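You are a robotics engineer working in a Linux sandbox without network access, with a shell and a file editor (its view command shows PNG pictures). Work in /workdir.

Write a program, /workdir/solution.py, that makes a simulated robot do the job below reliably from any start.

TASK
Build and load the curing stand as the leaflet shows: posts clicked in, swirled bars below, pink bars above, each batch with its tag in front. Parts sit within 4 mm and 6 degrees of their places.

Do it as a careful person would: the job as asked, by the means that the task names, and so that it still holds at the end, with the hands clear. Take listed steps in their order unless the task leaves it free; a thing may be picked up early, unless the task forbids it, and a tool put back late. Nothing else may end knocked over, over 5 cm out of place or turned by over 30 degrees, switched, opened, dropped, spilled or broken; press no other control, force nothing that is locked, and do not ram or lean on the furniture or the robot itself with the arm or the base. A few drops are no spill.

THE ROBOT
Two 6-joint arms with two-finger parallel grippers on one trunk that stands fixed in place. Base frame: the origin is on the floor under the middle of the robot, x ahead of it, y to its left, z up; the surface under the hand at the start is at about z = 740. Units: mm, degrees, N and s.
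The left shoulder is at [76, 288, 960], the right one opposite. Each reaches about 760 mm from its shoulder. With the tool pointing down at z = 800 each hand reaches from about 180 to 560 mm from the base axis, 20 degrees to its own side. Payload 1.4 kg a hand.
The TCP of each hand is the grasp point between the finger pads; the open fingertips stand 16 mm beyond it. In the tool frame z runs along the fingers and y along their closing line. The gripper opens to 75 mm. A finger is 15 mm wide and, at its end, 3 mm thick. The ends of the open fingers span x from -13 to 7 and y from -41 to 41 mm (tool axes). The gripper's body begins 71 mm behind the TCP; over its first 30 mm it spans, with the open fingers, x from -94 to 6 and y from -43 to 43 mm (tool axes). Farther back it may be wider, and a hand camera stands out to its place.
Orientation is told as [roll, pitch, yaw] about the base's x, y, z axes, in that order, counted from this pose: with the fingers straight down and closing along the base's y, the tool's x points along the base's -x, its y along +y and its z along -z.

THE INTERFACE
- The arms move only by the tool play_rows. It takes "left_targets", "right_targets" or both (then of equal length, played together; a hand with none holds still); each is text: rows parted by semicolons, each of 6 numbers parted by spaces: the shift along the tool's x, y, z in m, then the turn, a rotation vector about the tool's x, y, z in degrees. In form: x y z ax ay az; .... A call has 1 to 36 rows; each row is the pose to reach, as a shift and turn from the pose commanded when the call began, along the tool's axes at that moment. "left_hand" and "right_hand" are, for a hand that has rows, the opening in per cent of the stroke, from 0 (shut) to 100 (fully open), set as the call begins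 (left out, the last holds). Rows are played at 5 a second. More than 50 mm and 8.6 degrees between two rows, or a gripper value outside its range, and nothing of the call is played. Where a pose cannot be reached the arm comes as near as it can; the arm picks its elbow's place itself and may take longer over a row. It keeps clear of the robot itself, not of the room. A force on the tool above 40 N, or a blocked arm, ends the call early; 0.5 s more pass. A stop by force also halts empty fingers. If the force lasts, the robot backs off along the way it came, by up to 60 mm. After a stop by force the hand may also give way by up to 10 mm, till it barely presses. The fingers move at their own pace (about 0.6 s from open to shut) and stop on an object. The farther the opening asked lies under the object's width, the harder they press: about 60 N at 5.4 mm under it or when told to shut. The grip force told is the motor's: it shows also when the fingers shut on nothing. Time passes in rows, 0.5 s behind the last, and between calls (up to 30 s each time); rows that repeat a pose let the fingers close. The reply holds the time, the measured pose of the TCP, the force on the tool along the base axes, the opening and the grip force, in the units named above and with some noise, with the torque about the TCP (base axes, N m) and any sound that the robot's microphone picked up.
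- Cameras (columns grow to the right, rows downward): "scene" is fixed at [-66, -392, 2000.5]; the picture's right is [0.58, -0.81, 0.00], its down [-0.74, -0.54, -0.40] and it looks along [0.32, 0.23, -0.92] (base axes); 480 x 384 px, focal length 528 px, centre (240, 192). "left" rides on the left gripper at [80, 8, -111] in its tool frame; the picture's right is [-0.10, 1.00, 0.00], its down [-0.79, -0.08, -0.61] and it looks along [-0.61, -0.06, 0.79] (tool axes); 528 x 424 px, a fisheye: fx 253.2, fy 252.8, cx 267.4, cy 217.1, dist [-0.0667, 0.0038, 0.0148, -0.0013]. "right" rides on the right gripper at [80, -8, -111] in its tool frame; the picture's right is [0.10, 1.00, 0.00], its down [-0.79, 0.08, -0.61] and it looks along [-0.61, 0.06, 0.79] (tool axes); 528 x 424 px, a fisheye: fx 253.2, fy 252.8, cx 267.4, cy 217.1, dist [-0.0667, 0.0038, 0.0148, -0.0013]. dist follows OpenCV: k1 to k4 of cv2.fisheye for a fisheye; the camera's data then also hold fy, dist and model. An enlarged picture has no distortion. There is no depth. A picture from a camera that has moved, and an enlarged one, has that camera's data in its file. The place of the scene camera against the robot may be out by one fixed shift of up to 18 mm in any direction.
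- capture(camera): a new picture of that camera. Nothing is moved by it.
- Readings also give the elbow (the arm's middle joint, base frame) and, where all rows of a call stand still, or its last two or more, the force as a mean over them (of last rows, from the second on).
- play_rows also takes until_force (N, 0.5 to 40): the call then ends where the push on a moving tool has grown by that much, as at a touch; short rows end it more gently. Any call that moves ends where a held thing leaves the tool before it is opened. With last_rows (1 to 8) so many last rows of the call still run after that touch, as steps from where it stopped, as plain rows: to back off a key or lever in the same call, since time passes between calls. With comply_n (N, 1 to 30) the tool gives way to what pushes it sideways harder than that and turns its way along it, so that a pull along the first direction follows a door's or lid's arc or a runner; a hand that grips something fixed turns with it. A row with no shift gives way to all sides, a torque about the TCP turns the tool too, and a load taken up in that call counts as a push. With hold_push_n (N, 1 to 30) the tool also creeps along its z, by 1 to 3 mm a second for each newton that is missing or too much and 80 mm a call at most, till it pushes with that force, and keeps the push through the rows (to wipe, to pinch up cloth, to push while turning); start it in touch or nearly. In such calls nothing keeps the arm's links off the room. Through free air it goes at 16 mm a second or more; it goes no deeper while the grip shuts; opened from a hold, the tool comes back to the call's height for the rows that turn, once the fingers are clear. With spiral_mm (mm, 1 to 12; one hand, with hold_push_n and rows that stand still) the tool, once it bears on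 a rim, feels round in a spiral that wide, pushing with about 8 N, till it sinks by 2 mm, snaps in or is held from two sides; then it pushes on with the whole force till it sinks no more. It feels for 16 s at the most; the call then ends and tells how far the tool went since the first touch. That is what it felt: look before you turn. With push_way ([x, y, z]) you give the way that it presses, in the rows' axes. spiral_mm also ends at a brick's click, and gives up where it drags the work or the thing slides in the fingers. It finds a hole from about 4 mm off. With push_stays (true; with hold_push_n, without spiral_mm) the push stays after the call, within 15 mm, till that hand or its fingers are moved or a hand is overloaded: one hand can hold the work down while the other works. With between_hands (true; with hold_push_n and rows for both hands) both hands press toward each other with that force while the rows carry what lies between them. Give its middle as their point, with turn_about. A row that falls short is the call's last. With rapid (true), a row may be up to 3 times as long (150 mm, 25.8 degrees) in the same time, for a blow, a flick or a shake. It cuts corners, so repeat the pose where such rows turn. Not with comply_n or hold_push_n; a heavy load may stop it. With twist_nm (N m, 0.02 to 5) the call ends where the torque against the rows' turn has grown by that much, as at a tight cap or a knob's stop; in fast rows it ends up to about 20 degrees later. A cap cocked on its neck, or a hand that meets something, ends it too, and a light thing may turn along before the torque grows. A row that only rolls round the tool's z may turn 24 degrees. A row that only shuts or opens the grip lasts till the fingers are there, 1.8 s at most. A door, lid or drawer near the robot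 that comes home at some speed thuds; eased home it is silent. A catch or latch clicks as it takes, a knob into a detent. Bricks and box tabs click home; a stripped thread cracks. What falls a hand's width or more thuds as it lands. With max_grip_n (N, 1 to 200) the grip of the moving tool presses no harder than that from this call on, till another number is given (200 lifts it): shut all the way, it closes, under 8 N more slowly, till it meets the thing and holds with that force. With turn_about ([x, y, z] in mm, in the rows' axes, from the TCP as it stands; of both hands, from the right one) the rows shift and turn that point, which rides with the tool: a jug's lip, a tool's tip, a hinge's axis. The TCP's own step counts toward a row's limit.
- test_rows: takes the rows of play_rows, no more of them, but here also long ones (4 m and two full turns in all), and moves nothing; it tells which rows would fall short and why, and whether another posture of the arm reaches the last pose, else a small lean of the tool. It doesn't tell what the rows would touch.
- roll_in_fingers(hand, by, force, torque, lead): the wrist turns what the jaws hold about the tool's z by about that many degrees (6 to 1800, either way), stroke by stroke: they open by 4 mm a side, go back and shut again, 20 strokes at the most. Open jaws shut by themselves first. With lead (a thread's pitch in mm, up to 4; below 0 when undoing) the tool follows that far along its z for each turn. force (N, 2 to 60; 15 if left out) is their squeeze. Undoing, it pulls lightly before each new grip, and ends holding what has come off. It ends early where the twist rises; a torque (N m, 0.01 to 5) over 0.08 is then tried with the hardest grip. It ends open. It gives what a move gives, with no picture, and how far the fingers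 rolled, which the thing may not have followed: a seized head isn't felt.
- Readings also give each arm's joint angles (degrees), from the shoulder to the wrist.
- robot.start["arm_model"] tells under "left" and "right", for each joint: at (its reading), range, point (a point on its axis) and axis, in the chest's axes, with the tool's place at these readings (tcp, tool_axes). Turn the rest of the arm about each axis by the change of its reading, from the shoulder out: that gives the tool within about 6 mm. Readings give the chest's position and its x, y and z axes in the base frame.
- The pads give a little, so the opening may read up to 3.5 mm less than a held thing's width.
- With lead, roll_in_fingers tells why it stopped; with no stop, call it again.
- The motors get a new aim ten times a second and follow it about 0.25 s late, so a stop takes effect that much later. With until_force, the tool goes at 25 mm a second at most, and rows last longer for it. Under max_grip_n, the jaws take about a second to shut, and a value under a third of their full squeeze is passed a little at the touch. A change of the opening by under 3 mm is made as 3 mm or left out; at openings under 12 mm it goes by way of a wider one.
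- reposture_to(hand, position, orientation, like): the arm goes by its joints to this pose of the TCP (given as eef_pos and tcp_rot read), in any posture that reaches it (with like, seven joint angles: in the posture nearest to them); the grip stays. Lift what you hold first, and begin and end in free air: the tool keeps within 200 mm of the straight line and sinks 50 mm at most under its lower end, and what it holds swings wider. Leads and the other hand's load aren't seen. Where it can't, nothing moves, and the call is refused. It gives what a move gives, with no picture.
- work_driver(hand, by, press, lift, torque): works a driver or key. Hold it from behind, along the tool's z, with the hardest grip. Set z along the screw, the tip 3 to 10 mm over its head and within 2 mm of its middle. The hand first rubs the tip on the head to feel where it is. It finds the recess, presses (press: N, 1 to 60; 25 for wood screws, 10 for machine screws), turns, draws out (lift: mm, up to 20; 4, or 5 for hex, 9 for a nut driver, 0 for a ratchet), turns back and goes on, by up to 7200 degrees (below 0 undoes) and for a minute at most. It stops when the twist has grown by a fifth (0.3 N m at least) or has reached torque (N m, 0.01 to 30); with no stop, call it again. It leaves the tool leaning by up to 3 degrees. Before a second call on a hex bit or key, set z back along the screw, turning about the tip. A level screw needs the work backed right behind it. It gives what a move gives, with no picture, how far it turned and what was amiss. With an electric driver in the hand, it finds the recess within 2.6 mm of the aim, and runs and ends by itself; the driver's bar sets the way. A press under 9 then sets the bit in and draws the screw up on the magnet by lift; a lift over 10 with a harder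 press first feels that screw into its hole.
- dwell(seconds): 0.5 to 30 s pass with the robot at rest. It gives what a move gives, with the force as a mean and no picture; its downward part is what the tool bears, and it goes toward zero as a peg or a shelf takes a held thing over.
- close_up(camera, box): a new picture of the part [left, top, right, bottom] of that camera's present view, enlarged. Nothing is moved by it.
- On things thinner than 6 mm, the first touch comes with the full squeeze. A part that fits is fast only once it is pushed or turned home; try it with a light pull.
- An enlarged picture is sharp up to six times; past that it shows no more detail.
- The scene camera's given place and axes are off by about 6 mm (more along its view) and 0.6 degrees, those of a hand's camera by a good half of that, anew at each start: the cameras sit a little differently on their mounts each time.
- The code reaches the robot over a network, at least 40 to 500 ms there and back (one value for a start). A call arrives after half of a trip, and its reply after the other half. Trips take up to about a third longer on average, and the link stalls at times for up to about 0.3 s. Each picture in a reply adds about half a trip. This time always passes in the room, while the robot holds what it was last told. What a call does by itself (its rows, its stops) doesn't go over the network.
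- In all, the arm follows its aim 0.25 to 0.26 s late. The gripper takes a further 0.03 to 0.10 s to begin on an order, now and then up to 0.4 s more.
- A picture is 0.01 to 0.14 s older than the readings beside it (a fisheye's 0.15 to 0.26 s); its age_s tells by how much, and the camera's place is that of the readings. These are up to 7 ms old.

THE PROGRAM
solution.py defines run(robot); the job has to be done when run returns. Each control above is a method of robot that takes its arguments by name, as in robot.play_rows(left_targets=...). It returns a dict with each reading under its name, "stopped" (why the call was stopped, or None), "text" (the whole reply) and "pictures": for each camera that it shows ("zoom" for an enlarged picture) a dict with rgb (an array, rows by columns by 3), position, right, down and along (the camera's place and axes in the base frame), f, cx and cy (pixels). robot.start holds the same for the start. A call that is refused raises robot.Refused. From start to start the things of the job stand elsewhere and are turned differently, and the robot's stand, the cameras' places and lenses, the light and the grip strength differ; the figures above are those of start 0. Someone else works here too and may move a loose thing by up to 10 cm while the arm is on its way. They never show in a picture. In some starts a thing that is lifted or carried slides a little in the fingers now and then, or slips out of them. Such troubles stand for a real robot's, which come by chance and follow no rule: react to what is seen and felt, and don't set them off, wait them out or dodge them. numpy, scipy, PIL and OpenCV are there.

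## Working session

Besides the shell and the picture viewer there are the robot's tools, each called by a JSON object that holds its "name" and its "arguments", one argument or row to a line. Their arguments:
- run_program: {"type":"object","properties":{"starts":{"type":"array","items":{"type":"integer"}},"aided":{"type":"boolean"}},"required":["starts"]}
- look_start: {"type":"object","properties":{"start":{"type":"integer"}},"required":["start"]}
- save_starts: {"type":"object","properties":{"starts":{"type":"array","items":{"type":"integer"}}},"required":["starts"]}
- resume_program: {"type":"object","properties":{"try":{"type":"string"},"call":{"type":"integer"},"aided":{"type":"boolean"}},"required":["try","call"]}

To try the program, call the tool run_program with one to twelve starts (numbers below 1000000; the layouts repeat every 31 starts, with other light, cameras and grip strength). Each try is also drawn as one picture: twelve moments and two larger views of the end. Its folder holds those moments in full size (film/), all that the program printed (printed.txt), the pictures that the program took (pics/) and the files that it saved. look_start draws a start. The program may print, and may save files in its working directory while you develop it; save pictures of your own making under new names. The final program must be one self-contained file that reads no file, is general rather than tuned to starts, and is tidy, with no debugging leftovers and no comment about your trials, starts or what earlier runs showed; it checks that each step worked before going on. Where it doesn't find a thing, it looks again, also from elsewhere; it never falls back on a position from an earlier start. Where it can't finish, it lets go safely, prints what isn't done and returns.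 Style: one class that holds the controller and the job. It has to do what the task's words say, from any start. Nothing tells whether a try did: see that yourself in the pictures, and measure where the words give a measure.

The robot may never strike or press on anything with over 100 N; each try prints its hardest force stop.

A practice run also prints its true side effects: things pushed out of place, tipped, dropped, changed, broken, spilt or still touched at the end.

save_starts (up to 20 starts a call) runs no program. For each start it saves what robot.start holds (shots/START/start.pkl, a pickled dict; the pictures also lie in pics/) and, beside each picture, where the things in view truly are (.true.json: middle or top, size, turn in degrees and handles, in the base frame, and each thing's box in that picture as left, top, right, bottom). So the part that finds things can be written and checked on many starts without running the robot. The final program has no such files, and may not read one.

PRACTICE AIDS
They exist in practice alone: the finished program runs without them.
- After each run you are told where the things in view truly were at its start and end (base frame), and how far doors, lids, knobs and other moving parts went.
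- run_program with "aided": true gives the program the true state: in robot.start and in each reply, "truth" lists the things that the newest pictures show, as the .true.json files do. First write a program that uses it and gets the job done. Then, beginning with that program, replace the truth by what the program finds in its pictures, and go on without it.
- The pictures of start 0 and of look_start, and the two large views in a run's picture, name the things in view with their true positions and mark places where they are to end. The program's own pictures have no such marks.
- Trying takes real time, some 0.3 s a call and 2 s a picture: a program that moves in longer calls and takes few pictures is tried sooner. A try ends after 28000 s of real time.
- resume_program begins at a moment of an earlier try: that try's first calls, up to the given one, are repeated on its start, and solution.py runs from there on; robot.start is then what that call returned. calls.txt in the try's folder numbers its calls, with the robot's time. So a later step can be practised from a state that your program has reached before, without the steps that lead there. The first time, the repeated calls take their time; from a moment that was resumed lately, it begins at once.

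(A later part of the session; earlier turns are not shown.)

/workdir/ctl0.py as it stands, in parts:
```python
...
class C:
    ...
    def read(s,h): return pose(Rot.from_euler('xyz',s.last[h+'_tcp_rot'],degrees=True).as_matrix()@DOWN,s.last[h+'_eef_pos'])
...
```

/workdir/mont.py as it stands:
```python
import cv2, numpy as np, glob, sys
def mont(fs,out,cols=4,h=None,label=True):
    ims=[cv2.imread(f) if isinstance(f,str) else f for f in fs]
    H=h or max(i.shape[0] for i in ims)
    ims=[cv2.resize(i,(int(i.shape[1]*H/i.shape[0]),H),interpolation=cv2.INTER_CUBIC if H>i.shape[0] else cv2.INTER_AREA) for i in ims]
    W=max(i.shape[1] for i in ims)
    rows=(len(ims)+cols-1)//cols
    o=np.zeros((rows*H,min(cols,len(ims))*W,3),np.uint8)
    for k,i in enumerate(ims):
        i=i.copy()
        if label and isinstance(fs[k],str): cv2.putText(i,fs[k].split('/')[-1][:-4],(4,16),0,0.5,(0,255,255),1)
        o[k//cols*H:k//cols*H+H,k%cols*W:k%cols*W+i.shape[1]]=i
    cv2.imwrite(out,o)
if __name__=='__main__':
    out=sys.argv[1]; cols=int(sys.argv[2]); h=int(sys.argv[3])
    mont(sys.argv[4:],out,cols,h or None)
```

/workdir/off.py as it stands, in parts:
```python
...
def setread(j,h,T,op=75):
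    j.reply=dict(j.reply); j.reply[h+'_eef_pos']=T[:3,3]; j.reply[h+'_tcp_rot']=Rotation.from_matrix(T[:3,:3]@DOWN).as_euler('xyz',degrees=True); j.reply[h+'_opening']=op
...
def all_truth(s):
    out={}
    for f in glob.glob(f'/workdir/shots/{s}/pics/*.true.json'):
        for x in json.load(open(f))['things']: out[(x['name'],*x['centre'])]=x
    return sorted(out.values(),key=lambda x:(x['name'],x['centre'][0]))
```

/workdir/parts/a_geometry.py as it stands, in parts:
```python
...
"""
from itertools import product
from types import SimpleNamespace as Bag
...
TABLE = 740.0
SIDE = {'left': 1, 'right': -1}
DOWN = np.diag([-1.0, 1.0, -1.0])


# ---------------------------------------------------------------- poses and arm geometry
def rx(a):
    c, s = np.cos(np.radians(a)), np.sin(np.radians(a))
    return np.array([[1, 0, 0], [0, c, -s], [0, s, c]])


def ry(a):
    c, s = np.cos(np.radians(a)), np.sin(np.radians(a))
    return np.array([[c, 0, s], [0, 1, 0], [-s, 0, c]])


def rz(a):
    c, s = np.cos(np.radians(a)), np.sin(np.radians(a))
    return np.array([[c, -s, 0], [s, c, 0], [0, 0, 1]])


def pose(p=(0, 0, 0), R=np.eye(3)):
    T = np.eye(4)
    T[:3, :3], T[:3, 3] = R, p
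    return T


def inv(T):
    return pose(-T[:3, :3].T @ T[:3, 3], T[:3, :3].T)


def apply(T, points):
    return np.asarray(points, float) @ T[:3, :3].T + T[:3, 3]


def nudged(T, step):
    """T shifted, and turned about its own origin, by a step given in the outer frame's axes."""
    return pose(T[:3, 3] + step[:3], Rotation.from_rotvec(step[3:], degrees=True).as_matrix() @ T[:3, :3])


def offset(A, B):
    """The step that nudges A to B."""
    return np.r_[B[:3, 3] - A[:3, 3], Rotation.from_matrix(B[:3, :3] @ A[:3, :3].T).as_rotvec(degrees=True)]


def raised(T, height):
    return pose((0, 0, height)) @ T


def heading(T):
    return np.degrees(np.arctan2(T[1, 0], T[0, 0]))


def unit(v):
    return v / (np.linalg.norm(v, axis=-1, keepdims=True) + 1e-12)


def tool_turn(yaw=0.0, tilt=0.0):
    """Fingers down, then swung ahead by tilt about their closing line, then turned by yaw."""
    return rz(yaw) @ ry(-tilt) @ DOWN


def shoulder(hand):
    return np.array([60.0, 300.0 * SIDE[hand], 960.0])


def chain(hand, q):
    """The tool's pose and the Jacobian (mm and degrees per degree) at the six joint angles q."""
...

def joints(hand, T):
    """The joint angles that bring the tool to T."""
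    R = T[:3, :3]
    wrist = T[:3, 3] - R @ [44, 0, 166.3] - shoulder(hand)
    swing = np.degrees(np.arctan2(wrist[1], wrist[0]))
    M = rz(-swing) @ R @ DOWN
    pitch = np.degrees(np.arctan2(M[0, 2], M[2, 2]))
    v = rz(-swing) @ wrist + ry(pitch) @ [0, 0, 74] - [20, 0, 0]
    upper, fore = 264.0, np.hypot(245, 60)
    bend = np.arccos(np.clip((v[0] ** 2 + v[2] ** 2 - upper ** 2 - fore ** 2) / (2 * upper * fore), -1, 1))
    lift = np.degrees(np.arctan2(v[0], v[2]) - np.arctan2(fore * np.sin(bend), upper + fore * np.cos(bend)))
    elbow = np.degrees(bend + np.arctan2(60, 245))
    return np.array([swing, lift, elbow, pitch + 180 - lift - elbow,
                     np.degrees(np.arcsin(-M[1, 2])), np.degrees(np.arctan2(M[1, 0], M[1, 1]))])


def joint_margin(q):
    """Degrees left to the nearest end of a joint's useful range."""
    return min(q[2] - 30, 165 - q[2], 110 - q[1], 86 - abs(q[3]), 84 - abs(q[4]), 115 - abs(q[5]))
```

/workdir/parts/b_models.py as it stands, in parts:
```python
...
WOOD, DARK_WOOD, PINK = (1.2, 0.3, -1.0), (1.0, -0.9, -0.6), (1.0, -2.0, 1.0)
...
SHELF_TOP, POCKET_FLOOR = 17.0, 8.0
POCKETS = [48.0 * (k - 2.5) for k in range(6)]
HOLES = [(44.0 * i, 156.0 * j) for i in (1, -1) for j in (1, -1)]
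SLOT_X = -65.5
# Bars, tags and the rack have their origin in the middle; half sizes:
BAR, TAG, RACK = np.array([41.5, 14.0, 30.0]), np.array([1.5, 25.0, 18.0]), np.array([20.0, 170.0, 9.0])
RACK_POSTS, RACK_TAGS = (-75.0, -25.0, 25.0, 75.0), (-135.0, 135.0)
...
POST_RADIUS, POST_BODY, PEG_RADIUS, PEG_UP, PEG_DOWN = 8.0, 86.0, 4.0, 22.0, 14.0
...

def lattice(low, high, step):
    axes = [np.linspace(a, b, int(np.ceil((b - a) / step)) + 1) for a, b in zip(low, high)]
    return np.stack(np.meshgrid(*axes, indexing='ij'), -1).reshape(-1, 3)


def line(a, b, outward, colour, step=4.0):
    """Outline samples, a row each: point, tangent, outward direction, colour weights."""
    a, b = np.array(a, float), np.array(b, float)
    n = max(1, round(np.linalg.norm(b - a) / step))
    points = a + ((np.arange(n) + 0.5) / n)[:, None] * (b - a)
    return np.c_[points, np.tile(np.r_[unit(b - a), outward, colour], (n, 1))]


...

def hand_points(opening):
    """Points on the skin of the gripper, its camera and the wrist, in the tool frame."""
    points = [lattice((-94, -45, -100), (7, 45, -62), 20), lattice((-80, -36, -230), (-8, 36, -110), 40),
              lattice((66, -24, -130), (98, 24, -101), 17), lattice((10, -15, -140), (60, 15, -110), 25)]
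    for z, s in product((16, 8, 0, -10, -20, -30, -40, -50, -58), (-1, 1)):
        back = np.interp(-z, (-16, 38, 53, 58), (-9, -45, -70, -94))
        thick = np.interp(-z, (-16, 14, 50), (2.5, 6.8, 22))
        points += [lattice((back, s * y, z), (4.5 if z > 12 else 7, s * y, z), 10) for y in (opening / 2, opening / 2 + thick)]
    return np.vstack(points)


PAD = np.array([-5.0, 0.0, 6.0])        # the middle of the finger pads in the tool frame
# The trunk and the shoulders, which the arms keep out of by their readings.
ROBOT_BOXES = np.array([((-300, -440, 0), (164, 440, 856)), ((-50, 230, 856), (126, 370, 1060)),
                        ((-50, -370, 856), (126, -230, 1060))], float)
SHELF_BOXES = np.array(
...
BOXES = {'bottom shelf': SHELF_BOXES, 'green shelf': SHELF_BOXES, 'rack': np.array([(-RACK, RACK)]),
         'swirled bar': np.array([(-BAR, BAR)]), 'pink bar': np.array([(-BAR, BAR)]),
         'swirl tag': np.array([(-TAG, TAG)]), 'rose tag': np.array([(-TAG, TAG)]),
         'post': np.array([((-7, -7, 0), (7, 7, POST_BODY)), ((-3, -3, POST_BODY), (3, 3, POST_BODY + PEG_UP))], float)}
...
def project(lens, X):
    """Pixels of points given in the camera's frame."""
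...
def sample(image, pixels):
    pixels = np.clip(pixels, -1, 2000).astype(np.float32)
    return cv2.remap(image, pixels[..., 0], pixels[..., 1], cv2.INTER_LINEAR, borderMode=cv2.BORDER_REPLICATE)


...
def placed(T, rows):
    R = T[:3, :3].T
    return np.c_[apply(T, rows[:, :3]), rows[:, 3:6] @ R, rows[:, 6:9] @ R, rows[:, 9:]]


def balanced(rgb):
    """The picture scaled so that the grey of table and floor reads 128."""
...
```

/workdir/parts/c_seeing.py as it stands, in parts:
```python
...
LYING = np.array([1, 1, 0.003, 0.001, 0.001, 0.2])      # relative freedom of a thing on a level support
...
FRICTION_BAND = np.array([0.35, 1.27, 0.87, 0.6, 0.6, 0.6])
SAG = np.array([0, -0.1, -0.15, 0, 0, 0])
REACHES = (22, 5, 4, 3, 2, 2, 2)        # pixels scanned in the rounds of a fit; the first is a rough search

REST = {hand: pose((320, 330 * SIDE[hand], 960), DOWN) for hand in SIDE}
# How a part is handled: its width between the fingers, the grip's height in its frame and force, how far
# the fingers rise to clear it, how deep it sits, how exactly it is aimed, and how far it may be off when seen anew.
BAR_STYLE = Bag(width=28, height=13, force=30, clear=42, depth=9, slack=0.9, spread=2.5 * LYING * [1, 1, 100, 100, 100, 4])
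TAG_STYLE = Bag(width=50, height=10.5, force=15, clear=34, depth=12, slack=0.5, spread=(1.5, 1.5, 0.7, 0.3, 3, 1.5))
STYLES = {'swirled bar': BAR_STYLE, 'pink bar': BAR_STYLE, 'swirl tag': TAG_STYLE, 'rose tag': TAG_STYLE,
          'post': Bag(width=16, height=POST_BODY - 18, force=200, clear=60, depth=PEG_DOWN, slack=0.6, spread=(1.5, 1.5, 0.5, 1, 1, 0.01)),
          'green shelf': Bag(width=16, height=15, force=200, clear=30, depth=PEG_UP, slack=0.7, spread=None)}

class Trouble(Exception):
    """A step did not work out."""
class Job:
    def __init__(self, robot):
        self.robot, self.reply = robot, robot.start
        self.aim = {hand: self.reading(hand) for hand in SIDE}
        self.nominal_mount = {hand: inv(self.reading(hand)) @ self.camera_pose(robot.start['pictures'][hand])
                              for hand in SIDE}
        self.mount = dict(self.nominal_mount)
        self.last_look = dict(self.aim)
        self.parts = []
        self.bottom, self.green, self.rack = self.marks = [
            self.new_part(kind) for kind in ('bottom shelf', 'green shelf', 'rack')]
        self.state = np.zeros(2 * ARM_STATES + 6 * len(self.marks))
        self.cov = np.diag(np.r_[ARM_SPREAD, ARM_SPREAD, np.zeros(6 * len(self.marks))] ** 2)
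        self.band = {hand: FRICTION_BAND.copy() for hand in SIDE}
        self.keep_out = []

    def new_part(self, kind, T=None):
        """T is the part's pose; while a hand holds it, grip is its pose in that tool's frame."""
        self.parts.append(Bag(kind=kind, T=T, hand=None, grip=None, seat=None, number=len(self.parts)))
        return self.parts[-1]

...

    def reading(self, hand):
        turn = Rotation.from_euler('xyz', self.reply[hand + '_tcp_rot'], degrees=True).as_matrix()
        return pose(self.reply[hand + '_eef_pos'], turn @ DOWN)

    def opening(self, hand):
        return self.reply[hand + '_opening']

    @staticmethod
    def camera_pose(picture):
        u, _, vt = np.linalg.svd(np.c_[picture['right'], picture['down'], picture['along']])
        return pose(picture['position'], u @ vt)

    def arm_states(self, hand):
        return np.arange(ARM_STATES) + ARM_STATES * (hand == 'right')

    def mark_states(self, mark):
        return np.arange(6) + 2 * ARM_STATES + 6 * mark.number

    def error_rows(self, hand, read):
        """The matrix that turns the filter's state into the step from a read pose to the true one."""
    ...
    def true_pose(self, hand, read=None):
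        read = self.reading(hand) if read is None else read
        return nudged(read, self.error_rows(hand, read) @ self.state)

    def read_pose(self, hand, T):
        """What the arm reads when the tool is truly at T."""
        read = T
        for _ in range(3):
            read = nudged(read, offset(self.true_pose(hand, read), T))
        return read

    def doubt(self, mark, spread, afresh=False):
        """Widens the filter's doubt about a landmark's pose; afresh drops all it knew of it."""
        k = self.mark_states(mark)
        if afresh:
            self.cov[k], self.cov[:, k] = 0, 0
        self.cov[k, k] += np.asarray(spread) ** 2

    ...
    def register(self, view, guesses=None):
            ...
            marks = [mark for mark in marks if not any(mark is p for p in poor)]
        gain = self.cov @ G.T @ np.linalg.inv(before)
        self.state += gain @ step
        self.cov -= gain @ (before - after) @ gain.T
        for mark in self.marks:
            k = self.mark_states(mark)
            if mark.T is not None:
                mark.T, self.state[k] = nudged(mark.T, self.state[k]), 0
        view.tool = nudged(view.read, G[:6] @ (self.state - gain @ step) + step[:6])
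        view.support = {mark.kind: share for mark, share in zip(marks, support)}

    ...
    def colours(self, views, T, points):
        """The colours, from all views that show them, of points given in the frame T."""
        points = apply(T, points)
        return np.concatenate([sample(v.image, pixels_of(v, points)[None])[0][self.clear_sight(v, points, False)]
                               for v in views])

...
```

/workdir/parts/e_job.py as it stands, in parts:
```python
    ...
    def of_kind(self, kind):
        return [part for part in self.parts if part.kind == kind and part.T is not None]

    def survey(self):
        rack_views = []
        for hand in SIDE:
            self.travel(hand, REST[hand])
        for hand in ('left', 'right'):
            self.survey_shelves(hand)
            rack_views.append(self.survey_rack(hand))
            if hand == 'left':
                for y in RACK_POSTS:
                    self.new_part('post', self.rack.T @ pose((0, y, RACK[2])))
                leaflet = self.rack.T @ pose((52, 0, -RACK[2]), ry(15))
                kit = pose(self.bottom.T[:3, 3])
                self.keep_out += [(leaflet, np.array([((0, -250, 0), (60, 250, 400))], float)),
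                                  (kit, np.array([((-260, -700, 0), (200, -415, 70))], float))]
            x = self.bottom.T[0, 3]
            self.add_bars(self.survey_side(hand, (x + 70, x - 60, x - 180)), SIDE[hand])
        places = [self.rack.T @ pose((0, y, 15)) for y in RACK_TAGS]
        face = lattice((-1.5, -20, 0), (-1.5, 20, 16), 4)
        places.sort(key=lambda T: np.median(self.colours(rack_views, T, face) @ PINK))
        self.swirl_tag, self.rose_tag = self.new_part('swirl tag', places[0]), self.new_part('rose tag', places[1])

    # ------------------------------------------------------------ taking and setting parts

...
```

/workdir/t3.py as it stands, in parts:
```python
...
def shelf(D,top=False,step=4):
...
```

```bash
cd /workdir
python3 - <<'E'
p='/workdir/parts/a_geometry.py'; s=open(p).read()
s=s.replace('''def joints(hand, T):
    """The joint angles that bring the tool to T."""''','''def joints(hand, T, least_bend=0.0):
    """The joint angles that bring the tool to T, or as near as an arm with that bend at the elbow comes."""''')
s=s.replace('''    lift = np.degrees(np.arctan2(v[0], v[2])''','''    bend = max(bend, np.radians(least_bend))
    lift = np.degrees(np.arctan2(v[0], v[2])''')
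s=s.replace('''    return min(q[2] - 30, 165 - q[2], 110 - q[1], 86 - abs(q[3]), 84 - abs(q[4]), 115 - abs(q[5]))''',
'''    return min((q - JOINT_LOW).min(), (JOINT_HIGH - q).min())''')
s=s.replace('''DOWN = np.diag([-1.0, 1.0, -1.0])
''','''DOWN = np.diag([-1.0, 1.0, -1.0])
JOINT_LOW, JOINT_HIGH = np.array([-120, -60, 30, -86, -84, -115]), np.array([120, 110, 165, 86, 84, 115])
''')
open(p,'w').write(s)

p='/workdir/parts/b_models.py'; s=open(p).read()
s=s.replace('''def lattice(low, high, step):
    axes = [np.linspace(a, b, int(np.ceil((b - a) / step)) + 1) for a, b in zip(low, high)]
    return np.stack(np.meshgrid(*axes, indexing='ij'), -1).reshape(-1, 3)
''','''def solids(bodies):
    """The boxes of bodies, each given as (pose, boxes), by their middles, axes and half sizes."""
    rows = [(apply(T, (low + high) / 2), T[:3, :3], (high - low) / 2) for T, boxes in bodies for low, high in boxes]
    return tuple(map(np.array, zip(*rows)))


def gap(points, obstacles, enough=20.0):
    """How far the points stay from the solids; below zero inside one."""
    middles, axes, halves = obstacles
    span = np.einsum('nij,nj->ni', np.abs(axes), halves) + enough
    near = ((middles + span > points.min(0)) & (middles - span < points.max(0))).all(1)
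    if not near.any():
        return enough
    points = points[points[:, 2] < (middles + span)[near, 2].max()]
    beyond = np.abs((points - middles[near, None]) @ axes[near]) - halves[near, None]
    return np.maximum(np.maximum(beyond[..., 0], beyond[..., 1]), beyond[..., 2]).min(initial=enough)


def lattice(low, high, step):
    axes = [np.linspace(a, b, int(np.ceil((b - a) / step)) + 1) for a, b in zip(low, high)]
    return np.stack(np.meshgrid(*axes, indexing='ij'), -1).reshape(-1, 3)


def skin(low, high, step):
    points = lattice(low, high, step)
    return points[(np.isclose(points, low) | np.isclose(points, high)).any(1)]
''')
s=s.replace('''    points = [lattice((-94, -45, -100), (7, 45, -62), 20), lattice((-80, -36, -230), (-8, 36, -110), 40),
              lattice((66, -24, -130), (98, 24, -101), 17), lattice((10, -15, -140), (60, 15, -110), 25)]''',
'''    points = [skin((-94, -45, -100), (7, 45, -66), 15), skin((-80, -36, -230), (-8, 36, -110), 40),
              skin((66, -24, -130), (98, 24, -101), 13), skin((10, -15, -140), (60, 15, -110), 15)]''')
s=s.replace('''ROBOT_BOXES = np.array([((-300, -440, 0), (164, 440, 856)), ((-50, 230, 856), (126, 370, 1060)),
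                        ((-50, -370, 856), (126, -230, 1060))], float)''',
'''ROBOT = solids([(np.eye(4), np.array([((-300, -440, 0), (163, 440, 856)), ((-50, 230, 856), (126, 370, 1060)),
                                      ((-50, -370, 856), (126, -230, 1060))], float))])''')
s=s.replace("def hand_points(opening):","@lru_cache(maxsize=64)\ndef hand_points(opening):")
open(p,'w').write(s)
p='/workdir/parts/a_geometry.py'; s=open(p).read()
s=s.replace("from itertools import product","from functools import lru_cache\nfrom itertools import islice, product")
open(p,'w').write(s)

p='/workdir/parts/c_seeing.py'; s=open(p).read()
s=s.replace('''        """T is the part's pose; while a hand holds it, grip is its pose in that tool's frame."""
        self.parts.append(Bag(kind=kind, T=T, hand=None, grip=None, seat=None, number=len(self.parts)))''',
'''        """T is the part's pose, grip its pose in the hand that holds it, seat its pose on the base that it sits in."""
        self.parts.append(Bag(kind=kind, T=T, hand=None, grip=None, base=None, seat=None, number=len(self.parts)))''')
s=s.replace('''        view.tool = nudged(view.read, G[:6]''','''        for part in self.parts[len(self.marks):]:
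            if part.base is not None:
                part.T = part.base.T @ part.seat
        view.tool = nudged(view.read, G[:6]''')
s=s.replace("REST = {hand: pose((320, 330 * SIDE[hand], 960), DOWN) for hand in SIDE}","REST = {hand: pose((300, 420 * SIDE[hand], 970), DOWN) for hand in SIDE}")
s=s.replace("SAG = np.array([0, -0.1, -0.15, 0, 0, 0])\n","SAG = np.array([0, -0.1, -0.15, 0, 0, 0])\nSTIFFNESS = np.array([80, 80, 80, 10, 10, 10])          # of the joints, in N m per radian\n")
s=s.replace("        self.band = {hand: FRICTION_BAND.copy() for hand in SIDE}\n","")
open(p,'w').write(s)
E
cat > parts/d_moving.py <<'E'

    # ------------------------------------------------------------ moving

    def note(self, *words):
        pass

    def play(self, hand, aims, opening=None, **options):
        """Commands the tool through the poses, one to a row; False where the robot stopped on the way."""
        path = [self.aim[hand]]
        for aim in aims:
            last, step = path[-1], offset(path[-1], aim)
            n = int(max(np.linalg.norm(step[:3]) / 48, np.linalg.norm(step[3:]) / 8.3)) + 1
            path += [nudged(last, step * k / n) for k in range(1, n + 1)]
        if opening is not None:
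            options[hand + '_hand'] = float(np.clip(opening / 0.75, 0, 100))
        for first in range(1, len(path), 36):
            chunk = path[first:first + 36]
            rows = [offset(np.eye(4), inv(self.aim[hand]) @ aim) * [1e-3, 1e-3, 1e-3, 1, 1, 1] for aim in chunk]
            options[hand + '_targets'] = ';'.join(' '.join('%.5f' % v for v in row) for row in rows)
            self.reply = self.robot.play_rows(**options)
            self.aim[hand] = self.reading(hand) if self.reply['stopped'] else chunk[-1]
            if self.reply['stopped']:
                self.note('STOP', self.reply['stopped'])
                return False
        return True

    def posture(self, hand, T, least_bend=0.0):
        return joints(hand, self.read_pose(hand, T), least_bend)

    def glide(self, hand, targets, pace=35.0, opening=None, by_joints=False):
        """Moves the tool through true poses, on straight lines or by its joints, leading each by its friction."""
        corners = [self.reading(hand)] + [self.read_pose(hand, T) for T in targets]
        mark = joints(hand, corners[0])
        lead = np.clip((joints(hand, self.aim[hand]) - mark - SAG) / FRICTION_BAND, -0.6, 0.6)
        aims = []
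        for A, B in zip(corners, corners[1:]):
            step, a, b = offset(A, B), joints(hand, A), joints(hand, B)
            n = int(1.5 * max(np.linalg.norm(step[:3]) / pace, np.linalg.norm(step[3:]) / 6, np.abs(b - a).max() / 7)) + 2
            for u in np.minimum(np.arange(1, n + 2) / n, 1):
                u = u * u * (3 - 2 * u)
                q = a + u * (b - a) if by_joints else joints(hand, nudged(A, step * u))
                moved = np.abs(q - mark) > 0.04
                lead, mark = np.where(moved, np.sign(q - mark), lead), np.where(moved, q, mark)
                aims.append(chain(hand, q + SAG + 0.9 * lead * FRICTION_BAND)[0])
        arrived = self.play(hand, aims, opening)
        self.note('glide', hand, offset(corners[-1], self.reading(hand)))
        return arrived

    def settle(self, hand, T, sink=0.0):
        """Shakes the joints out of their friction about a true pose, with a shake that dies away.

        With sink the tool goes down by that much as it shakes, to work a part into its seat."""
        top, low = self.posture(hand, T) + SAG, self.posture(hand, raised(T, -sink)) + SAG
        swing = FRICTION_BAND * [1, 1, -1, -1, 1, 1]
        sizes = np.linspace(1.2, 1.0, 20) if sink else np.linspace(1.35, 0.6, 18)
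        aims = [chain(hand, top + (low - top) * (k / 19) ** 2 + swing * size * (-1) ** (k // 2))[0] for k, size in enumerate(sizes)]
        done = self.play(hand, aims + [chain(hand, low)[0]] * 2)
        if done and not sink:
            hanging = chain(hand, joints(hand, self.reading(hand)) + SAG)[0]
            self.note('settle', hand, offset(self.aim[hand], hanging))
            self.aim[hand] = nudged(self.aim[hand], 0.8 * offset(self.aim[hand], hanging))
        return done

    def press(self, hand, q, forces):
        """Pushes straight down from the posture q: each joint is commanded beyond it by what its spring must bear."""
        give = np.degrees(np.degrees(chain(hand, q)[1][2]) / 1000 / STIFFNESS)
        return self.play(hand, [chain(hand, q + SAG - give * force)[0] for force in forces])

    def set_fingers(self, hand, opening, force=None):
        options = {} if force is None else {'max_grip_n': force}
        self.play(hand, [self.aim[hand]] * (2 if opening else 6), opening, **options)

    # ------------------------------------------------------------ finding a way

    def reaches(self, hand, T, margin=6.0):
        return joint_margin(self.posture(hand, T)) >= margin

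    def obstacles(self, but=None):
        return solids([(part.T, BOXES[part.kind]) for part in self.parts
                       if part.T is not None and part.hand is None and part is not but] + self.keep_out)

    def clearance(self, hand, T, carried, obstacles):
        """How far points carried by the tool at T stay from the table, the robot and the obstacles."""
        points = apply(T, carried)
        room = min(points[:, 2].min() - TABLE + 1, gap(points, obstacles))
        return min(room, gap(apply(self.read_pose(hand, T), carried), ROBOT)) if points[:, 0].min() < 210 else room

    def route(self, hand, start, goal, carried, obstacles):
        """The corners of a clear and low way by the joints from start to goal; None if there is none.

        The way keeps 14 mm from everything, except near its ends, which may be closer."""
        ends = [(T[:3, 3], min(self.clearance(hand, T, carried, obstacles) - 2.5, 1.5)) for T in (start, goal)]

        def tool_at(q):
            return self.true_pose(hand, chain(hand, q)[0])

        def passable(a, b):
            step = offset(tool_at(a), tool_at(b))
            n = int(max(np.linalg.norm(step[:3]) / 10, np.linalg.norm(step[3:]) / 4)) + 1
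            for k in sorted(range(1, n + 1), key=lambda k: k % 4):
                T = tool_at(a + (b - a) * k / n)
                needed = min(14, *(least + 0.2 * np.linalg.norm(T[:2, 3] - p[:2]) for p, least in ends))
                if self.clearance(hand, T, carried, obstacles) < needed:
                    return False
            return True

        def lifts(T, height):
            """Postures over T at a height: straight up, or leaning or drawn aside, as far as the arm reaches."""
            outward = unit((T[:3, 3] - shoulder(hand)) * [1, 1, 0])
            ahead, lean = np.eye(6)[0], np.r_[0, 0, 0, np.cross(outward, [0, 0, 1])]
            for step in (0 * lean, 15 * lean, 30 * ahead, -30 * ahead, 30 * lean, 15 * lean - 40 * ahead, 70 * ahead):
                q = self.posture(hand, nudged(raised(T, max(height - T[2, 3], 0)), step), 18).clip(JOINT_LOW, JOINT_HIGH)
                if passable(self.posture(hand, T), q):
                    yield q

        for height in np.arange(min(max(start[2, 3], goal[2, 3]), 1000), 1030, 20):
            ups = list(islice(lifts(start, height), 3))
            for down in islice(lifts(goal, height), 3 if ups else 0):
                for up in ups:
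                    if passable(up, down):
                        corners = [start, tool_at(up), tool_at(down), goal]
                        return [B for A, B in zip(corners, corners[1:]) if np.abs(offset(A, B)).max() > 1] or [goal]
        return None

    def held(self, hand):
        return next((part for part in self.parts if part.hand == hand), None)

    @staticmethod
    def loaded_hand(kind, grip):
        """Points on the skin of the hand and of the part that it holds."""
        return np.vstack([hand_points(STYLES[kind].width)] + [apply(grip, skin(low, high, 14)) for low, high in BOXES[kind]])

    def travel(self, hand, goal, opening=None):
        """Takes the tool, with what it holds, round everything to a true pose."""
        other = 'left' if hand == 'right' else 'right'
        if np.linalg.norm(self.true_pose(other)[:3, 3] - REST[other][:3, 3]) > 40 and goal is not REST[hand]:
            self.travel(other, REST[other])
        part = self.held(hand)
        carried = self.loaded_hand(part.kind, part.grip) if part else hand_points(round(self.opening(hand)))
        if opening and opening < self.opening(hand):
            carried = hand_points(opening)
        corners = self.route(hand, self.true_pose(hand), goal, carried, self.obstacles())
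        if corners is None:
            raise Trouble('the %s hand finds no clear way' % hand)
        if not self.glide(hand, corners, 30 if part else 40, opening, by_joints=True):
            raise Trouble('the %s hand was stopped: %s' % (hand, self.reply['stopped']))
E
python3 - <<'E'
p='/workdir/parts/e_job.py'; s=open(p).read()
head=s[:s.index("    # ------------------------------------------------------------ taking and setting parts")]
head=head.replace("self.new_part('post', self.rack.T @ pose((0, y, RACK[2])))","self.set_in(self.new_part('post'), self.rack, pose((0, y, RACK[2])))")
head=head.replace('''        places = [self.rack.T @ pose((0, y, 15)) for y in RACK_TAGS]''','''        seats = [pose((0, y, 15)) for y in RACK_TAGS]''')
head=head.replace('''        places.sort(key=lambda T: np.median(self.colours(rack_views, T, face) @ PINK))
        self.swirl_tag, self.rose_tag = self.new_part('swirl tag', places[0]), self.new_part('rose tag', places[1])''',
'''        seats.sort(key=lambda seat: np.median(self.colours(rack_views, self.rack.T @ seat, face) @ PINK))
        for kind, seat in zip(('swirl tag', 'rose tag'), seats):
            self.set_in(self.new_part(kind), self.rack, seat)''')
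head=head.replace("    def survey(self):","""    @staticmethod
    def set_in(part, base, seat):
        part.T, part.base, part.seat = base.T @ seat, base, seat

    def survey(self):""")
open(p,'w').write(head)
E
cat > parts/f_job.py <<'E'
    # ------------------------------------------------------------ planning a transfer

    def grasps(self, part, goal):
        """Ways to hold a part, the likeliest first: the hand, the part's turn at the pick and at
        the goal (it looks the same either way), the tool's pose in the part's frame, and its lean at the pick."""
        def grasp(tilt, y=0.0):
            R = tool_turn(0, tilt)
            return pose(np.array([0, y, STYLES[part.kind].height]) - R @ PAD, R)

        def bearing(hand, T):
            return np.degrees(np.arctan2(*(T[:3, 3] - shoulder(hand))[1::-1])) - heading(T)

        hands = sorted(SIDE, key=lambda hand: -SIDE[hand] * (part.T[1, 3] + goal[1, 3]))
        if part.kind == 'post':
            swings = (0, 25, -25, 50, -50)
            return [(hand, bearing(hand, part.T) + a, bearing(hand, goal) + b, grasp(tilt), 0)
                    for tilt, hand, b, a in product((15, 22, 29, 36), hands, swings, swings)]
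        if part.kind == 'green shelf':
            return [(hand, 0, 0, grasp(tilt, y * SIDE[hand]), 0)
                    for y, tilt, hand in product((0, 48), (10, 5, 15, 0, 20, -5), hands)]
        if 'tag' in part.kind:
            return [(hand, 0, 0, grasp(tilt), 0) for tilt, hand in product((20, 25, 15, 30, 35, 40), hands)]
        return [(hand, flip, 0, grasp(tilt), lean) for lean, tilt, hand, flip in
                product((0, 7, -7, 14, -14, 21, -21), (10, 20, 0, 28, -10, 35), hands, (0, 180))]

    def plan(self, parts, base, seat):
        """A way to bring one of the parts to a seat on the base, with room to spare if there is any; else None."""
        for spare, part in product((4.0, 1.5), parts):
            style, others = STYLES[part.kind], self.obstacles(part)
            for hand, turn, end_turn, grasp, lean in self.grasps(part, base.T @ seat):
                pad = apply(grasp, PAD)
                taking = pose(pad) @ pose(R=rx(lean)) @ pose(-pad) @ grasp
                pick, place = part.T @ pose(R=rz(turn)) @ taking, base.T @ seat @ pose(R=rz(end_turn)) @ grasp
                if not all(self.reaches(hand, tool, margin + spare) for tool, margin in (
                        (pick, 2), (place, 4), (raised(pick, style.clear), -1), (raised(place, style.depth + 15), 1))):
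                    continue

                def room(T, opening):
                    return min(self.clearance(hand, raised(T, z), hand_points(opening), others) for z in (0, 15, 30))

                opening = next((o for o in style.width + np.array([16, 11, 8]) if room(pick, o) >= min(spare, style.room)), None)
                if opening is None or room(place, style.width + 8) < min(spare, style.room):
                    continue
                if self.route(hand, raised(pick, style.depth + 10), raised(place, style.depth + 10),
                              self.loaded_hand(part.kind, inv(grasp)), others):
                    self.note('plan', part.kind, part.number, hand, 'turn', turn, end_turn, 'tilt', np.degrees(np.arcsin(grasp[0, 2])), 'lean', lean, 'y', grasp[1, 3], 'open', opening, 'spare', spare)
                    return Bag(hand=hand, part=part, turn=pose(R=rz(turn)), grasp=grasp, taking=taking, opening=opening,
                               base=base, seat=seat @ pose(R=rz(end_turn)))
        return None

    # ------------------------------------------------------------ taking and setting parts

    def follow(self, view, part):
        """Refits a part that stands where it was last seen; False if it is not there."""
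        if part.number < len(self.marks):
            return view.support.get(part.kind, 0) > 0.7
        T, support = self.fit([view], part, part.T, STYLES[part.kind].spread)
        self.note('follow', part.kind, offset(part.T, T), support)
        if support > 0.62:
            part.T = T
            if part.base is not None:
                part.seat = inv(part.base.T) @ T
        return support > 0.62

    def check_grip(self, view, part):
        """Refits the held part in the tool's frame."""
        bare = Bag(**{**vars(view), 'tool': np.eye(4), 'alone': True})
        grip, support = self.fit([bare], part, part.grip, (2.5, 0.3, 2.5, 0.4, 2.5, 0.4))
        self.note('grip', part.kind, offset(part.grip, grip), support)
        if support > 0.5:
            part.grip = grip

    def take(self, plan):
        hand, part, style = plan.hand, plan.part, STYLES[plan.part.kind]

        def pick(height=0.0):
            return raised(part.T @ plan.turn @ plan.taking, height)

        for _ in range(3):
            self.travel(hand, pick(style.clear), plan.opening)
            if not self.follow(self.look(hand), part):
                raise Trouble('the %s is not where it was' % part.kind)
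            if np.linalg.norm(offset(self.true_pose(hand), pick(style.clear))[:3]) < 12:
                break
        self.settle(hand, pick(style.clear))
        self.glide(hand, [pick()], 15)
        if part.base is not None or part is self.green:
            self.settle(hand, pick())
        self.note('at grasp', offset(pick(), self.true_pose(hand)))
        step = offset(inv(plan.taking), inv(self.true_pose(hand)) @ part.T @ plan.turn) * [1, 0, 1, 0, 1, 0]
        self.set_fingers(hand, 0, style.force)
        self.note('closed', self.opening(hand), self.reply[hand + '_grip_force'])
        if not style.width - 5 < self.opening(hand) < style.width + 2:
            self.set_fingers(hand, plan.opening)
            self.glide(hand, [pick(style.clear)], 15)
            raise Trouble('the fingers missed the %s' % part.kind)
        part.hand, part.grip, part.base = hand, nudged(inv(plan.grasp), step), None
        self.glide(hand, [pick(style.depth + 10)], 8)

    def line_up(self, part, base, seat, height, slack):
        """Steers the held part, by sight, to a height over its seat on the base part."""
        hand = part.hand
        self.travel(hand, raised(base.T @ seat, height + 8) @ inv(part.grip))
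        for k in range(6):
            if k:
                self.settle(hand, raised(base.T @ seat, height) @ inv(part.grip))
            view = self.look(hand)
            self.check_grip(view, part)
            miss = offset(raised(base.T @ seat, height), view.tool @ part.grip)
            self.note('miss', miss)
            if k and np.linalg.norm(miss[:2]) < slack and np.abs(miss[3:]).max() < 1.0:
                return

    def put(self, part, base, seat):
        hand, style = part.hand, STYLES[part.kind]
        for _ in range(3):
            self.line_up(part, base, seat, style.depth + 3, style.slack)
            self.settle(hand, raised(base.T @ seat, style.depth + 3) @ inv(part.grip), style.depth + 7)
            miss = offset(base.T @ seat, self.true_pose(hand) @ part.grip)
            self.note('down', miss, self.reply[hand + '_wrist_force'], self.reply['text'].count('click'))
            if miss[2] < style.depth / 2:
                return
            self.glide(hand, [raised(base.T @ seat, style.depth + 10) @ inv(part.grip)], 10)
        raise Trouble('the %s does not go in' % part.kind)

    def click_in(self, part, base, seat):
        hand = part.hand
        q, force = joints(hand, self.reading(hand)), 0
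        for more in (10, 16, 22, 28, 34):
            pressed = self.press(hand, q, np.r_[np.linspace(force, more, 4)[1:], more, more])
            force = more
            self.note('press', force, offset(base.T @ seat, self.true_pose(hand) @ part.grip), joints(hand, self.reading(hand)) - q,
                      self.reply[hand + '_wrist_force'], self.reply[hand + '_wrist_torque'], [l for l in self.reply['text'].split('\n') if 'ound' in l or 'click' in l])
            if not pressed or 'click' in self.reply['text']:
                break
        if pressed:
            self.press(hand, joints(hand, self.reading(hand)), np.linspace(force, 0, 6)[1:])

    def let_go(self, part, base, seat):
        hand, style = part.hand, STYLES[part.kind]
        self.set_fingers(hand, style.width + 9)
        part.hand = None
        self.set_in(part, base, seat)
        if part is self.green:
            self.doubt(part, 5 * LYING, afresh=True)
        self.doubt(self.bottom, LYING)
        self.glide(hand, [raised(self.true_pose(hand), style.clear)], 12)
        view = self.look(hand)
        T, support = self.fit([view], part, part.T, (2, 2, 3, 2, 2, 2))
        self.note('result', part.kind, offset(base.T @ seat, T), support)

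    def transfer(self, plan):
        if plan is None:
            raise Trouble('no arm reaches')
        self.checkpoint(plan.part.kind.replace(' ', '_'))
        self.take(plan)
        self.put(plan.part, plan.base, plan.seat)
        if plan.part.kind == 'post':
            self.click_in(plan.part, plan.base, plan.seat)
        self.let_go(plan.part, plan.base, plan.seat)

    # ------------------------------------------------------------ the leaflet's steps

    def load(self, shelf, kind):
        """Fills the pockets from the far end; a pocket beyond the first arm's reach is served by way of a nearer one."""
        seats = [pose((0, y, POCKET_FLOOR + BAR[2])) for y in POCKETS]
        while True:
            bars = self.of_kind(kind)
            loose = sorted((bar for bar in bars if bar.base is not shelf), key=lambda bar: bar.T[0, 3])
            filled = {np.abs(POCKETS - bar.seat[1, 3]).argmin(): bar for bar in bars if bar.base is shelf}
            if not loose:
                return
            side = np.sign(np.mean([bar.T[1, 3] for bar in loose]) - shelf.T[1, 3])
            empty = sorted((k for k in range(6) if k not in filled), key=lambda k: side * k)
            passing = [bar for k, bar in filled.items() if side * k > side * empty[0]]
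            plan = self.plan(passing + loose[:1], shelf, seats[empty[0]])
            for choice, k in product((loose[:1], loose[1:]), empty):
                plan = plan or self.plan(choice, shelf, seats[k])
            self.transfer(plan)

    def set_tag(self, shelf, kind):
        self.transfer(self.plan(self.of_kind(kind), shelf, pose((SLOT_X, 0, SLOT_FLOOR + TAG[2]))))

    def stand_aside(self, tag):
        """Stands a tag on the table, as far from everything as may be: the built stand bars the way to the rack."""
        obstacles, spots = self.obstacles(tag), []
        for x, y, yaw in product(range(-150, 60, 25), range(-400, -180, 8), (0, 90, -90)):
            seat = pose((x, y, TAG[2]), rz(yaw))
            spots.append((gap(apply(self.bottom.T @ seat, skin(-TAG, TAG, 10)), obstacles, 45.0), seat))
        for _, seat in sorted(spots, key=lambda spot: -spot[0])[:40]:
            if plan := self.plan([tag], self.bottom, seat):
                return self.transfer(plan)
        raise Trouble('there is no room to stand the %s' % tag.kind)

    def set_posts(self):
        for x, y in HOLES:
            loose = sorted((post for post in self.of_kind('post') if post.base is not self.bottom), key=lambda post: -y * post.T[1, 3])
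            self.transfer(self.plan(loose, self.bottom, pose((x, y, SHELF_TOP))))

    def checkpoint(self, name):
        pass

    def build(self):
        self.load(self.bottom, 'swirled bar')
        self.set_tag(self.bottom, 'swirl tag')
        self.stand_aside(self.of_kind('rose tag')[0])
        self.set_posts()
        self.transfer(self.plan([self.green], self.bottom, pose((0, 0, SHELF_TOP + POST_BODY))))
        self.load(self.green, 'pink bar')
        self.set_tag(self.green, 'rose tag')
        for hand in SIDE:
            self.travel(hand, REST[hand])

    def work(self):
        self.survey()
        self.build()


def run(robot):
    Job(robot).work()
E
python3 - <<'E'
p='/workdir/parts/b_models.py'; s=open(p).read()
s=s.replace("POCKETS = [48.0 * (k - 2.5) for k in range(6)]","POCKETS = 48.0 * (np.arange(6) - 2.5)")
s=s.replace("SLOT_X = -65.5","SLOT_X, SLOT_FLOOR = -65.5, 5.0")
open(p,'w').write(s)
p='/workdir/parts/c_seeing.py'; s=open(p).read()
s=s.replace("depth=9, slack=0.9,","depth=9, room=4, slack=0.9,").replace("depth=12, slack=0.5,","depth=12, room=2, slack=0.5,").replace("depth=PEG_DOWN, slack=0.6","depth=PEG_DOWN, room=4, slack=0.6").replace("depth=PEG_UP, slack=0.7","depth=PEG_UP, room=1.5, slack=0.7")
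s=s.replace("height=15, force=200, clear=30","height=14, force=200, clear=30")
open(p,'w').write(s)
E
cat > dry.py <<'E'
"""kinematic dry run: no vision, perfect arm"""
from off import *
import sys
class Dry(Job):
    def __init__(s,lay,verbose=True):
        st=pickle.load(open('/workdir/shots/0/start.pkl','rb')); super().__init__(Bag(start=st)); s.log=[]; s.verbose=verbose
        for h in SIDE: setread(s,h,REST[h]); s.reply[h+'_grip_force']=0
        s.reply['text']='click'
        s.bottom.T,s.green.T,s.rack.T=lay['bottom'],lay['green'],lay['rack']
        for y in RACK_POSTS: s.set_in(s.new_part('post'),s.rack,pose((0,y,RACK[2])))
        s.keep_out+=[(s.rack.T@pose((52,0,-RACK[2]),ry(15)),np.array([((0,-250,0),(60,250,400))],float)),(pose(s.bottom.T[:3,3]),np.array([((-260,-700,0),(200,-415,70))],float))]
        for k,T in lay['bars']: s.new_part(k,T)
        for k,y in (('swirl tag',135),('rose tag',-135)): s.set_in(s.new_part(k),s.rack,pose((0,y,15)))
    def note(s,*w):
        if w[0]=='plan': s.log.append('%s%d%s t%.0f%s%s%s'%(w[1][:2],w[2],w[3][0].upper(),w[8],' l%d'%w[10] if w[10] else '',' y%d'%w[12] if w[12] else '','!' if w[-1]<2 else ''))
    def glide(s,h,Ts,pace=0,opening=None,by_joints=False):
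        setread(s,h,Ts[-1],opening or s.opening(h)); return True
    def settle(s,h,T,sink=0):
        return s.glide(h,[raised(T,-max(sink-4,0))])
    def press(s,*a): return True
    def set_fingers(s,h,o,f=None): s.reply[h+'_opening']=o or STYLES[s.cur.kind].width
    def take(s,plan): s.cur=plan.part; super().take(plan)
    def look(s,h): return Bag(tool=s.true_pose(h))
    def follow(s,*a): return True
    def check_grip(s,*a): pass
    def fit(s,v,p,T,sp): return T,1
def layout(n,shift=(0,0)):
    t=all_truth(n); L={'bars':[]}; S=np.r_[shift,0]
    for x in t:
        T=pose(np.array(x['centre'])+S,rz(x['yaw']+90))
        if 'shelf' in x['name']: L['bottom' if 'bottom' in x['name'] else 'green']=T@pose((8.5,0,-8))
        elif 'bar' in x['name']: L['bars'].append(('swirled bar' if 'swirl' in x['name'] else 'pink bar',T@pose(R=rz(90))))
    tags=[x for x in t if 'tag' in x['name']]
    L['rack']=pose(np.mean([x['centre'] for x in tags],0)-[0,0,15]+S,rz(tags[0]['yaw']+90))
    return L
if __name__=='__main__':
    for n in map(int,sys.argv[1:]):
        j=Dry(layout(n)); t=time.time()
        try: j.build(); r='OK'
        except Trouble as e: r='FAIL %s (%s)'%(e,[f.name for f in __import__('traceback').extract_tb(e.__traceback__)][2:])
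        print(n,r,'%.0fs'%(time.time()-t),' | '.join(j.log),flush=True)
E
export OMP_NUM_THREADS=1 OPENBLAS_NUM_THREADS=1; (timeout 500 python3 dry.py 0 1 2 3 4 > /tmp/d1.txt 2>&1 &  timeout 500 python3 dry.py 5 6 7 8 9 > /tmp/d2.txt 2>&1; wait); cat /tmp/d1.txt /tmp/d2.txt
```

```text
0 OK 6s sw13R t0 l7 | sw14R t10 | sw15R t20 | sw16L t20 | sw17L t10 | sw18L t10 | sw19L t20 | ro20R t25 | po6R t22 | po3R t15 | po5R t15 | po4R t15 | gr1R t0 | pi7R t35 | pi8R t10 | pi9R t10 | pi10R t10 | pi11R t10 | pi12R t10 | ro20R t20
1 OK 6s sw13L t28 | sw14L t20 | sw15L t10 | sw16L t10 | sw17L t10 | sw18L t10 | sw19L t25 | ro20R t20 | po6L t22 | po3R t29 | po5L t29 | po4R t36 | gr1L t10 | pi7L t20 | pi8L t35 l7 | pi9R t28 | pi10R t20 | pi11R t10 | pi12R t28 | ro20R t20
2 OK 6s sw13R t35 l7 | sw14L t20 | sw15L t10 | sw16L t10 | sw17L t10 | sw18L t0 | sw19L t20! | ro20R t20! | po6L t22 | po3R t15 | po5R t22 | po4R t22 | gr1R t0 y-48 | pi7L t35 l-14 | pi8R t20 | pi9R t10 | pi10R t10 | pi11R t10 | pi12R t10 | ro20R t20
3 OK 6s sw13R t20 | sw14L t35 | sw15L t20 | sw16L t10 | sw17L t10 | sw18L t20 | sw19L t25 | ro20R t20! | po6L t36 | po3R t29 | po5L t36 | po4R t36 | gr1R t15 | pi7L t35 l7 | pi8R t28 | pi9R t20 | pi10R t20 | pi11R t10 | pi12R t10 | ro20R t20
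4 OK 6s sw13L t10 l14 | sw14L t10 | sw15L t10 | sw16L t10 | sw17L t10 | sw18L t10 | sw19L t20! | ro20R t20! | po6L t15 | po3R t29 | po5L t15 | po4L t22 | gr1L t0 | pi7L t0 | pi8L t28 | pi9L t20 | pi10R t20 | pi11R t10 | pi12R t10 | ro20R t20
5 FAIL no arm reaches (['load', 'transfer']) 6s sw13R t20 l21 | sw14R t10 | sw15L t20 | sw16L t10 | sw17L t10 | sw18L t10 | sw19L t25 | ro20R t20! | po6R t22 | po3R t15 | po5R t22 | po4R t15 | gr1R t0 | pi7R t20 l-7 | pi8R t10 | pi9R t10 | pi10R t10 | pi11R t10
6 OK 9s sw13L t10 | sw14L t10 | sw15L t10 | sw16L t10 | sw17L t10 | sw18L t10 | sw19L t25 | ro20R t20 | po6L t22 | po3R t29 | po5L t22 | po4L t29 | gr1L t0 | pi7R t28 l14 | pi7L t10 | pi8L t10 | pi9L t20 | pi10R t28 | pi11R t20 | pi12R t10 | ro20R t20
7 OK 6s sw13R t10 l7 | sw14R t10 | sw15L t20 | sw16L t10 | sw17L t10 | sw18L t10 | sw19L t20 | ro20R t25 | po6L t29 | po3R t15 | po5R t22 | po4R t22 | gr1R t0 | pi7R t35 | pi8R t10 | pi9R t10 | pi10R t10 | pi11R t10 | pi12R t10 | ro20R t20
8 OK 6s sw13L t10 l7 | sw14L t10 | sw15L t10 | sw16L t10 | sw17L t10 | sw18L t10 | sw19L t20! | ro20R t20! | po6L t15 | po3R t29 | po5L t22 | po4L t22 | gr1L t0 | pi7L t20 l-7 | pi8L t20 | pi9L t20 l14 | pi10R t20 | pi11R t10 | pi12R t10 | ro20R t20
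9 OK 6s sw13R t10 | sw14R t10 | sw15R t20 | sw16L t35 | sw17L t20 | sw18L t20 l7 | sw19L t35! | ro20R t20! | po6R t36 | po3R t22 | po5R t29 | po4R t29 | gr1R t10 | pi7R t20 | pi8R t10 | pi9R t10 | pi10R t10 | pi11R t10 | pi12R t35 l-14! | ro20R t20
```

```bash
cd /workdir && cat > w3.py <<'E'
from off import *
from scipy.optimize import least_squares
ims=[]
for s in range(10):
    p=pickle.load(open(f'shots/{s}/start.pkl','rb'))['pictures']['scene']; C=Job.camera_pose(p); lens={k:v for k,v in p.items() if k!='rgb'}
    import dry; L=dry.layout(s); R=L['rack']
    im=cv2.resize(p['rgb'][:,:,::-1],None,fx=1,fy=1).copy()
    img=balanced(p['rgb']); best=None
    def rows(x):
        T=pose((R[0,3]+x[0],L['bottom'][1,3]+x[1],TABLE),rz(x[2])@ry(x[3])); w,h=x[4]/2,x[5]
        return placed(T,np.vstack([line((0,-w,0),(0,w,0),(0,0,-1),BRIGHT),line((0,-w,h),(0,w,h),(0,0,1),BRIGHT),line((0,w,0),(0,w,h),(0,1,0),BRIGHT),line((0,-w,0),(0,-w,h),(0,-1,0),BRIGHT)]))
    g=cv2.GaussianBlur(img,(0,0),1.2).min(2)
    def score(x):
        r=rows(x); f=lambda d: sample(g,project(lens,apply(inv(C),r[:,:3]+d*r[:,6:9]))[None])[0]
        return np.clip(f(-5)-f(5),-25,25).mean()
    rng=np.random.default_rng(0); sd=np.array([20,25,4,5,15,15]); X=np.array([75,0,0,28,420,300])+sd*rng.standard_normal((1500,6))
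    for it in range(12):
        sc=np.array([score(x) for x in X]); E=X[np.argsort(-sc)[:25]]; X=np.r_[E[:5],E.mean(0)+(E.std(0)*1.2+.02*sd)*rng.standard_normal((200,6))]
    x=E[0]; print(s,x,'%.1f'%score(x),'rack yaw %.0f y %.0f x %.0f'%(heading(R),R[1,3]-L['bottom'][1,3],R[0,3]-L['bottom'][0,3]),flush=True)
    for u in project(lens,apply(inv(C),rows(x)[:,:3])): cv2.circle(im,tuple(u.astype(int)),1,(0,0,255),-1)
    ims.append(im)
mont(ims,'/tmp/m.png',5,280)
E
python3 w3.py
```

```text
0 [ 35.07  47.01   0.74  30.6  423.18 303.23] 22.4 rack yaw -4 y 15 x 113
1 [ 81.97 -47.6    0.57  30.6  424.85 305.1 ] 23.8 rack yaw 1 y -2 x 112
2 [115.5   -6.47   3.69  29.78 383.69 314.47] 13.5 rack yaw 3 y -15 x 108
3 [ 33.51  36.49  -1.82  30.29 422.89 301.91] 21.2 rack yaw 0 y 4 x 122
4 [ 66.33 -41.06  -2.24  26.3  433.66 312.22] 18.4 rack yaw -3 y 2 x 113
5 [ 73.66  85.05  -6.59  34.14 428.47 302.2 ] 22.1 rack yaw 1 y -8 x 109
6 [ 68.65 -46.    -0.55  30.44 416.39 297.27] 24.9 rack yaw 1 y -45 x 113
7 [ 51.64  18.14   1.1   30.52 435.93 304.04] 22.7 rack yaw -4 y 26 x 117
8 [ 68.1  -59.58   4.39  30.81 424.24 302.4 ] 24.7 rack yaw -6 y -11 x 114
9 [ 94.81   5.25  -0.78  29.3  422.2  303.84] 23.6 rack yaw -6 y 19 x 114
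```

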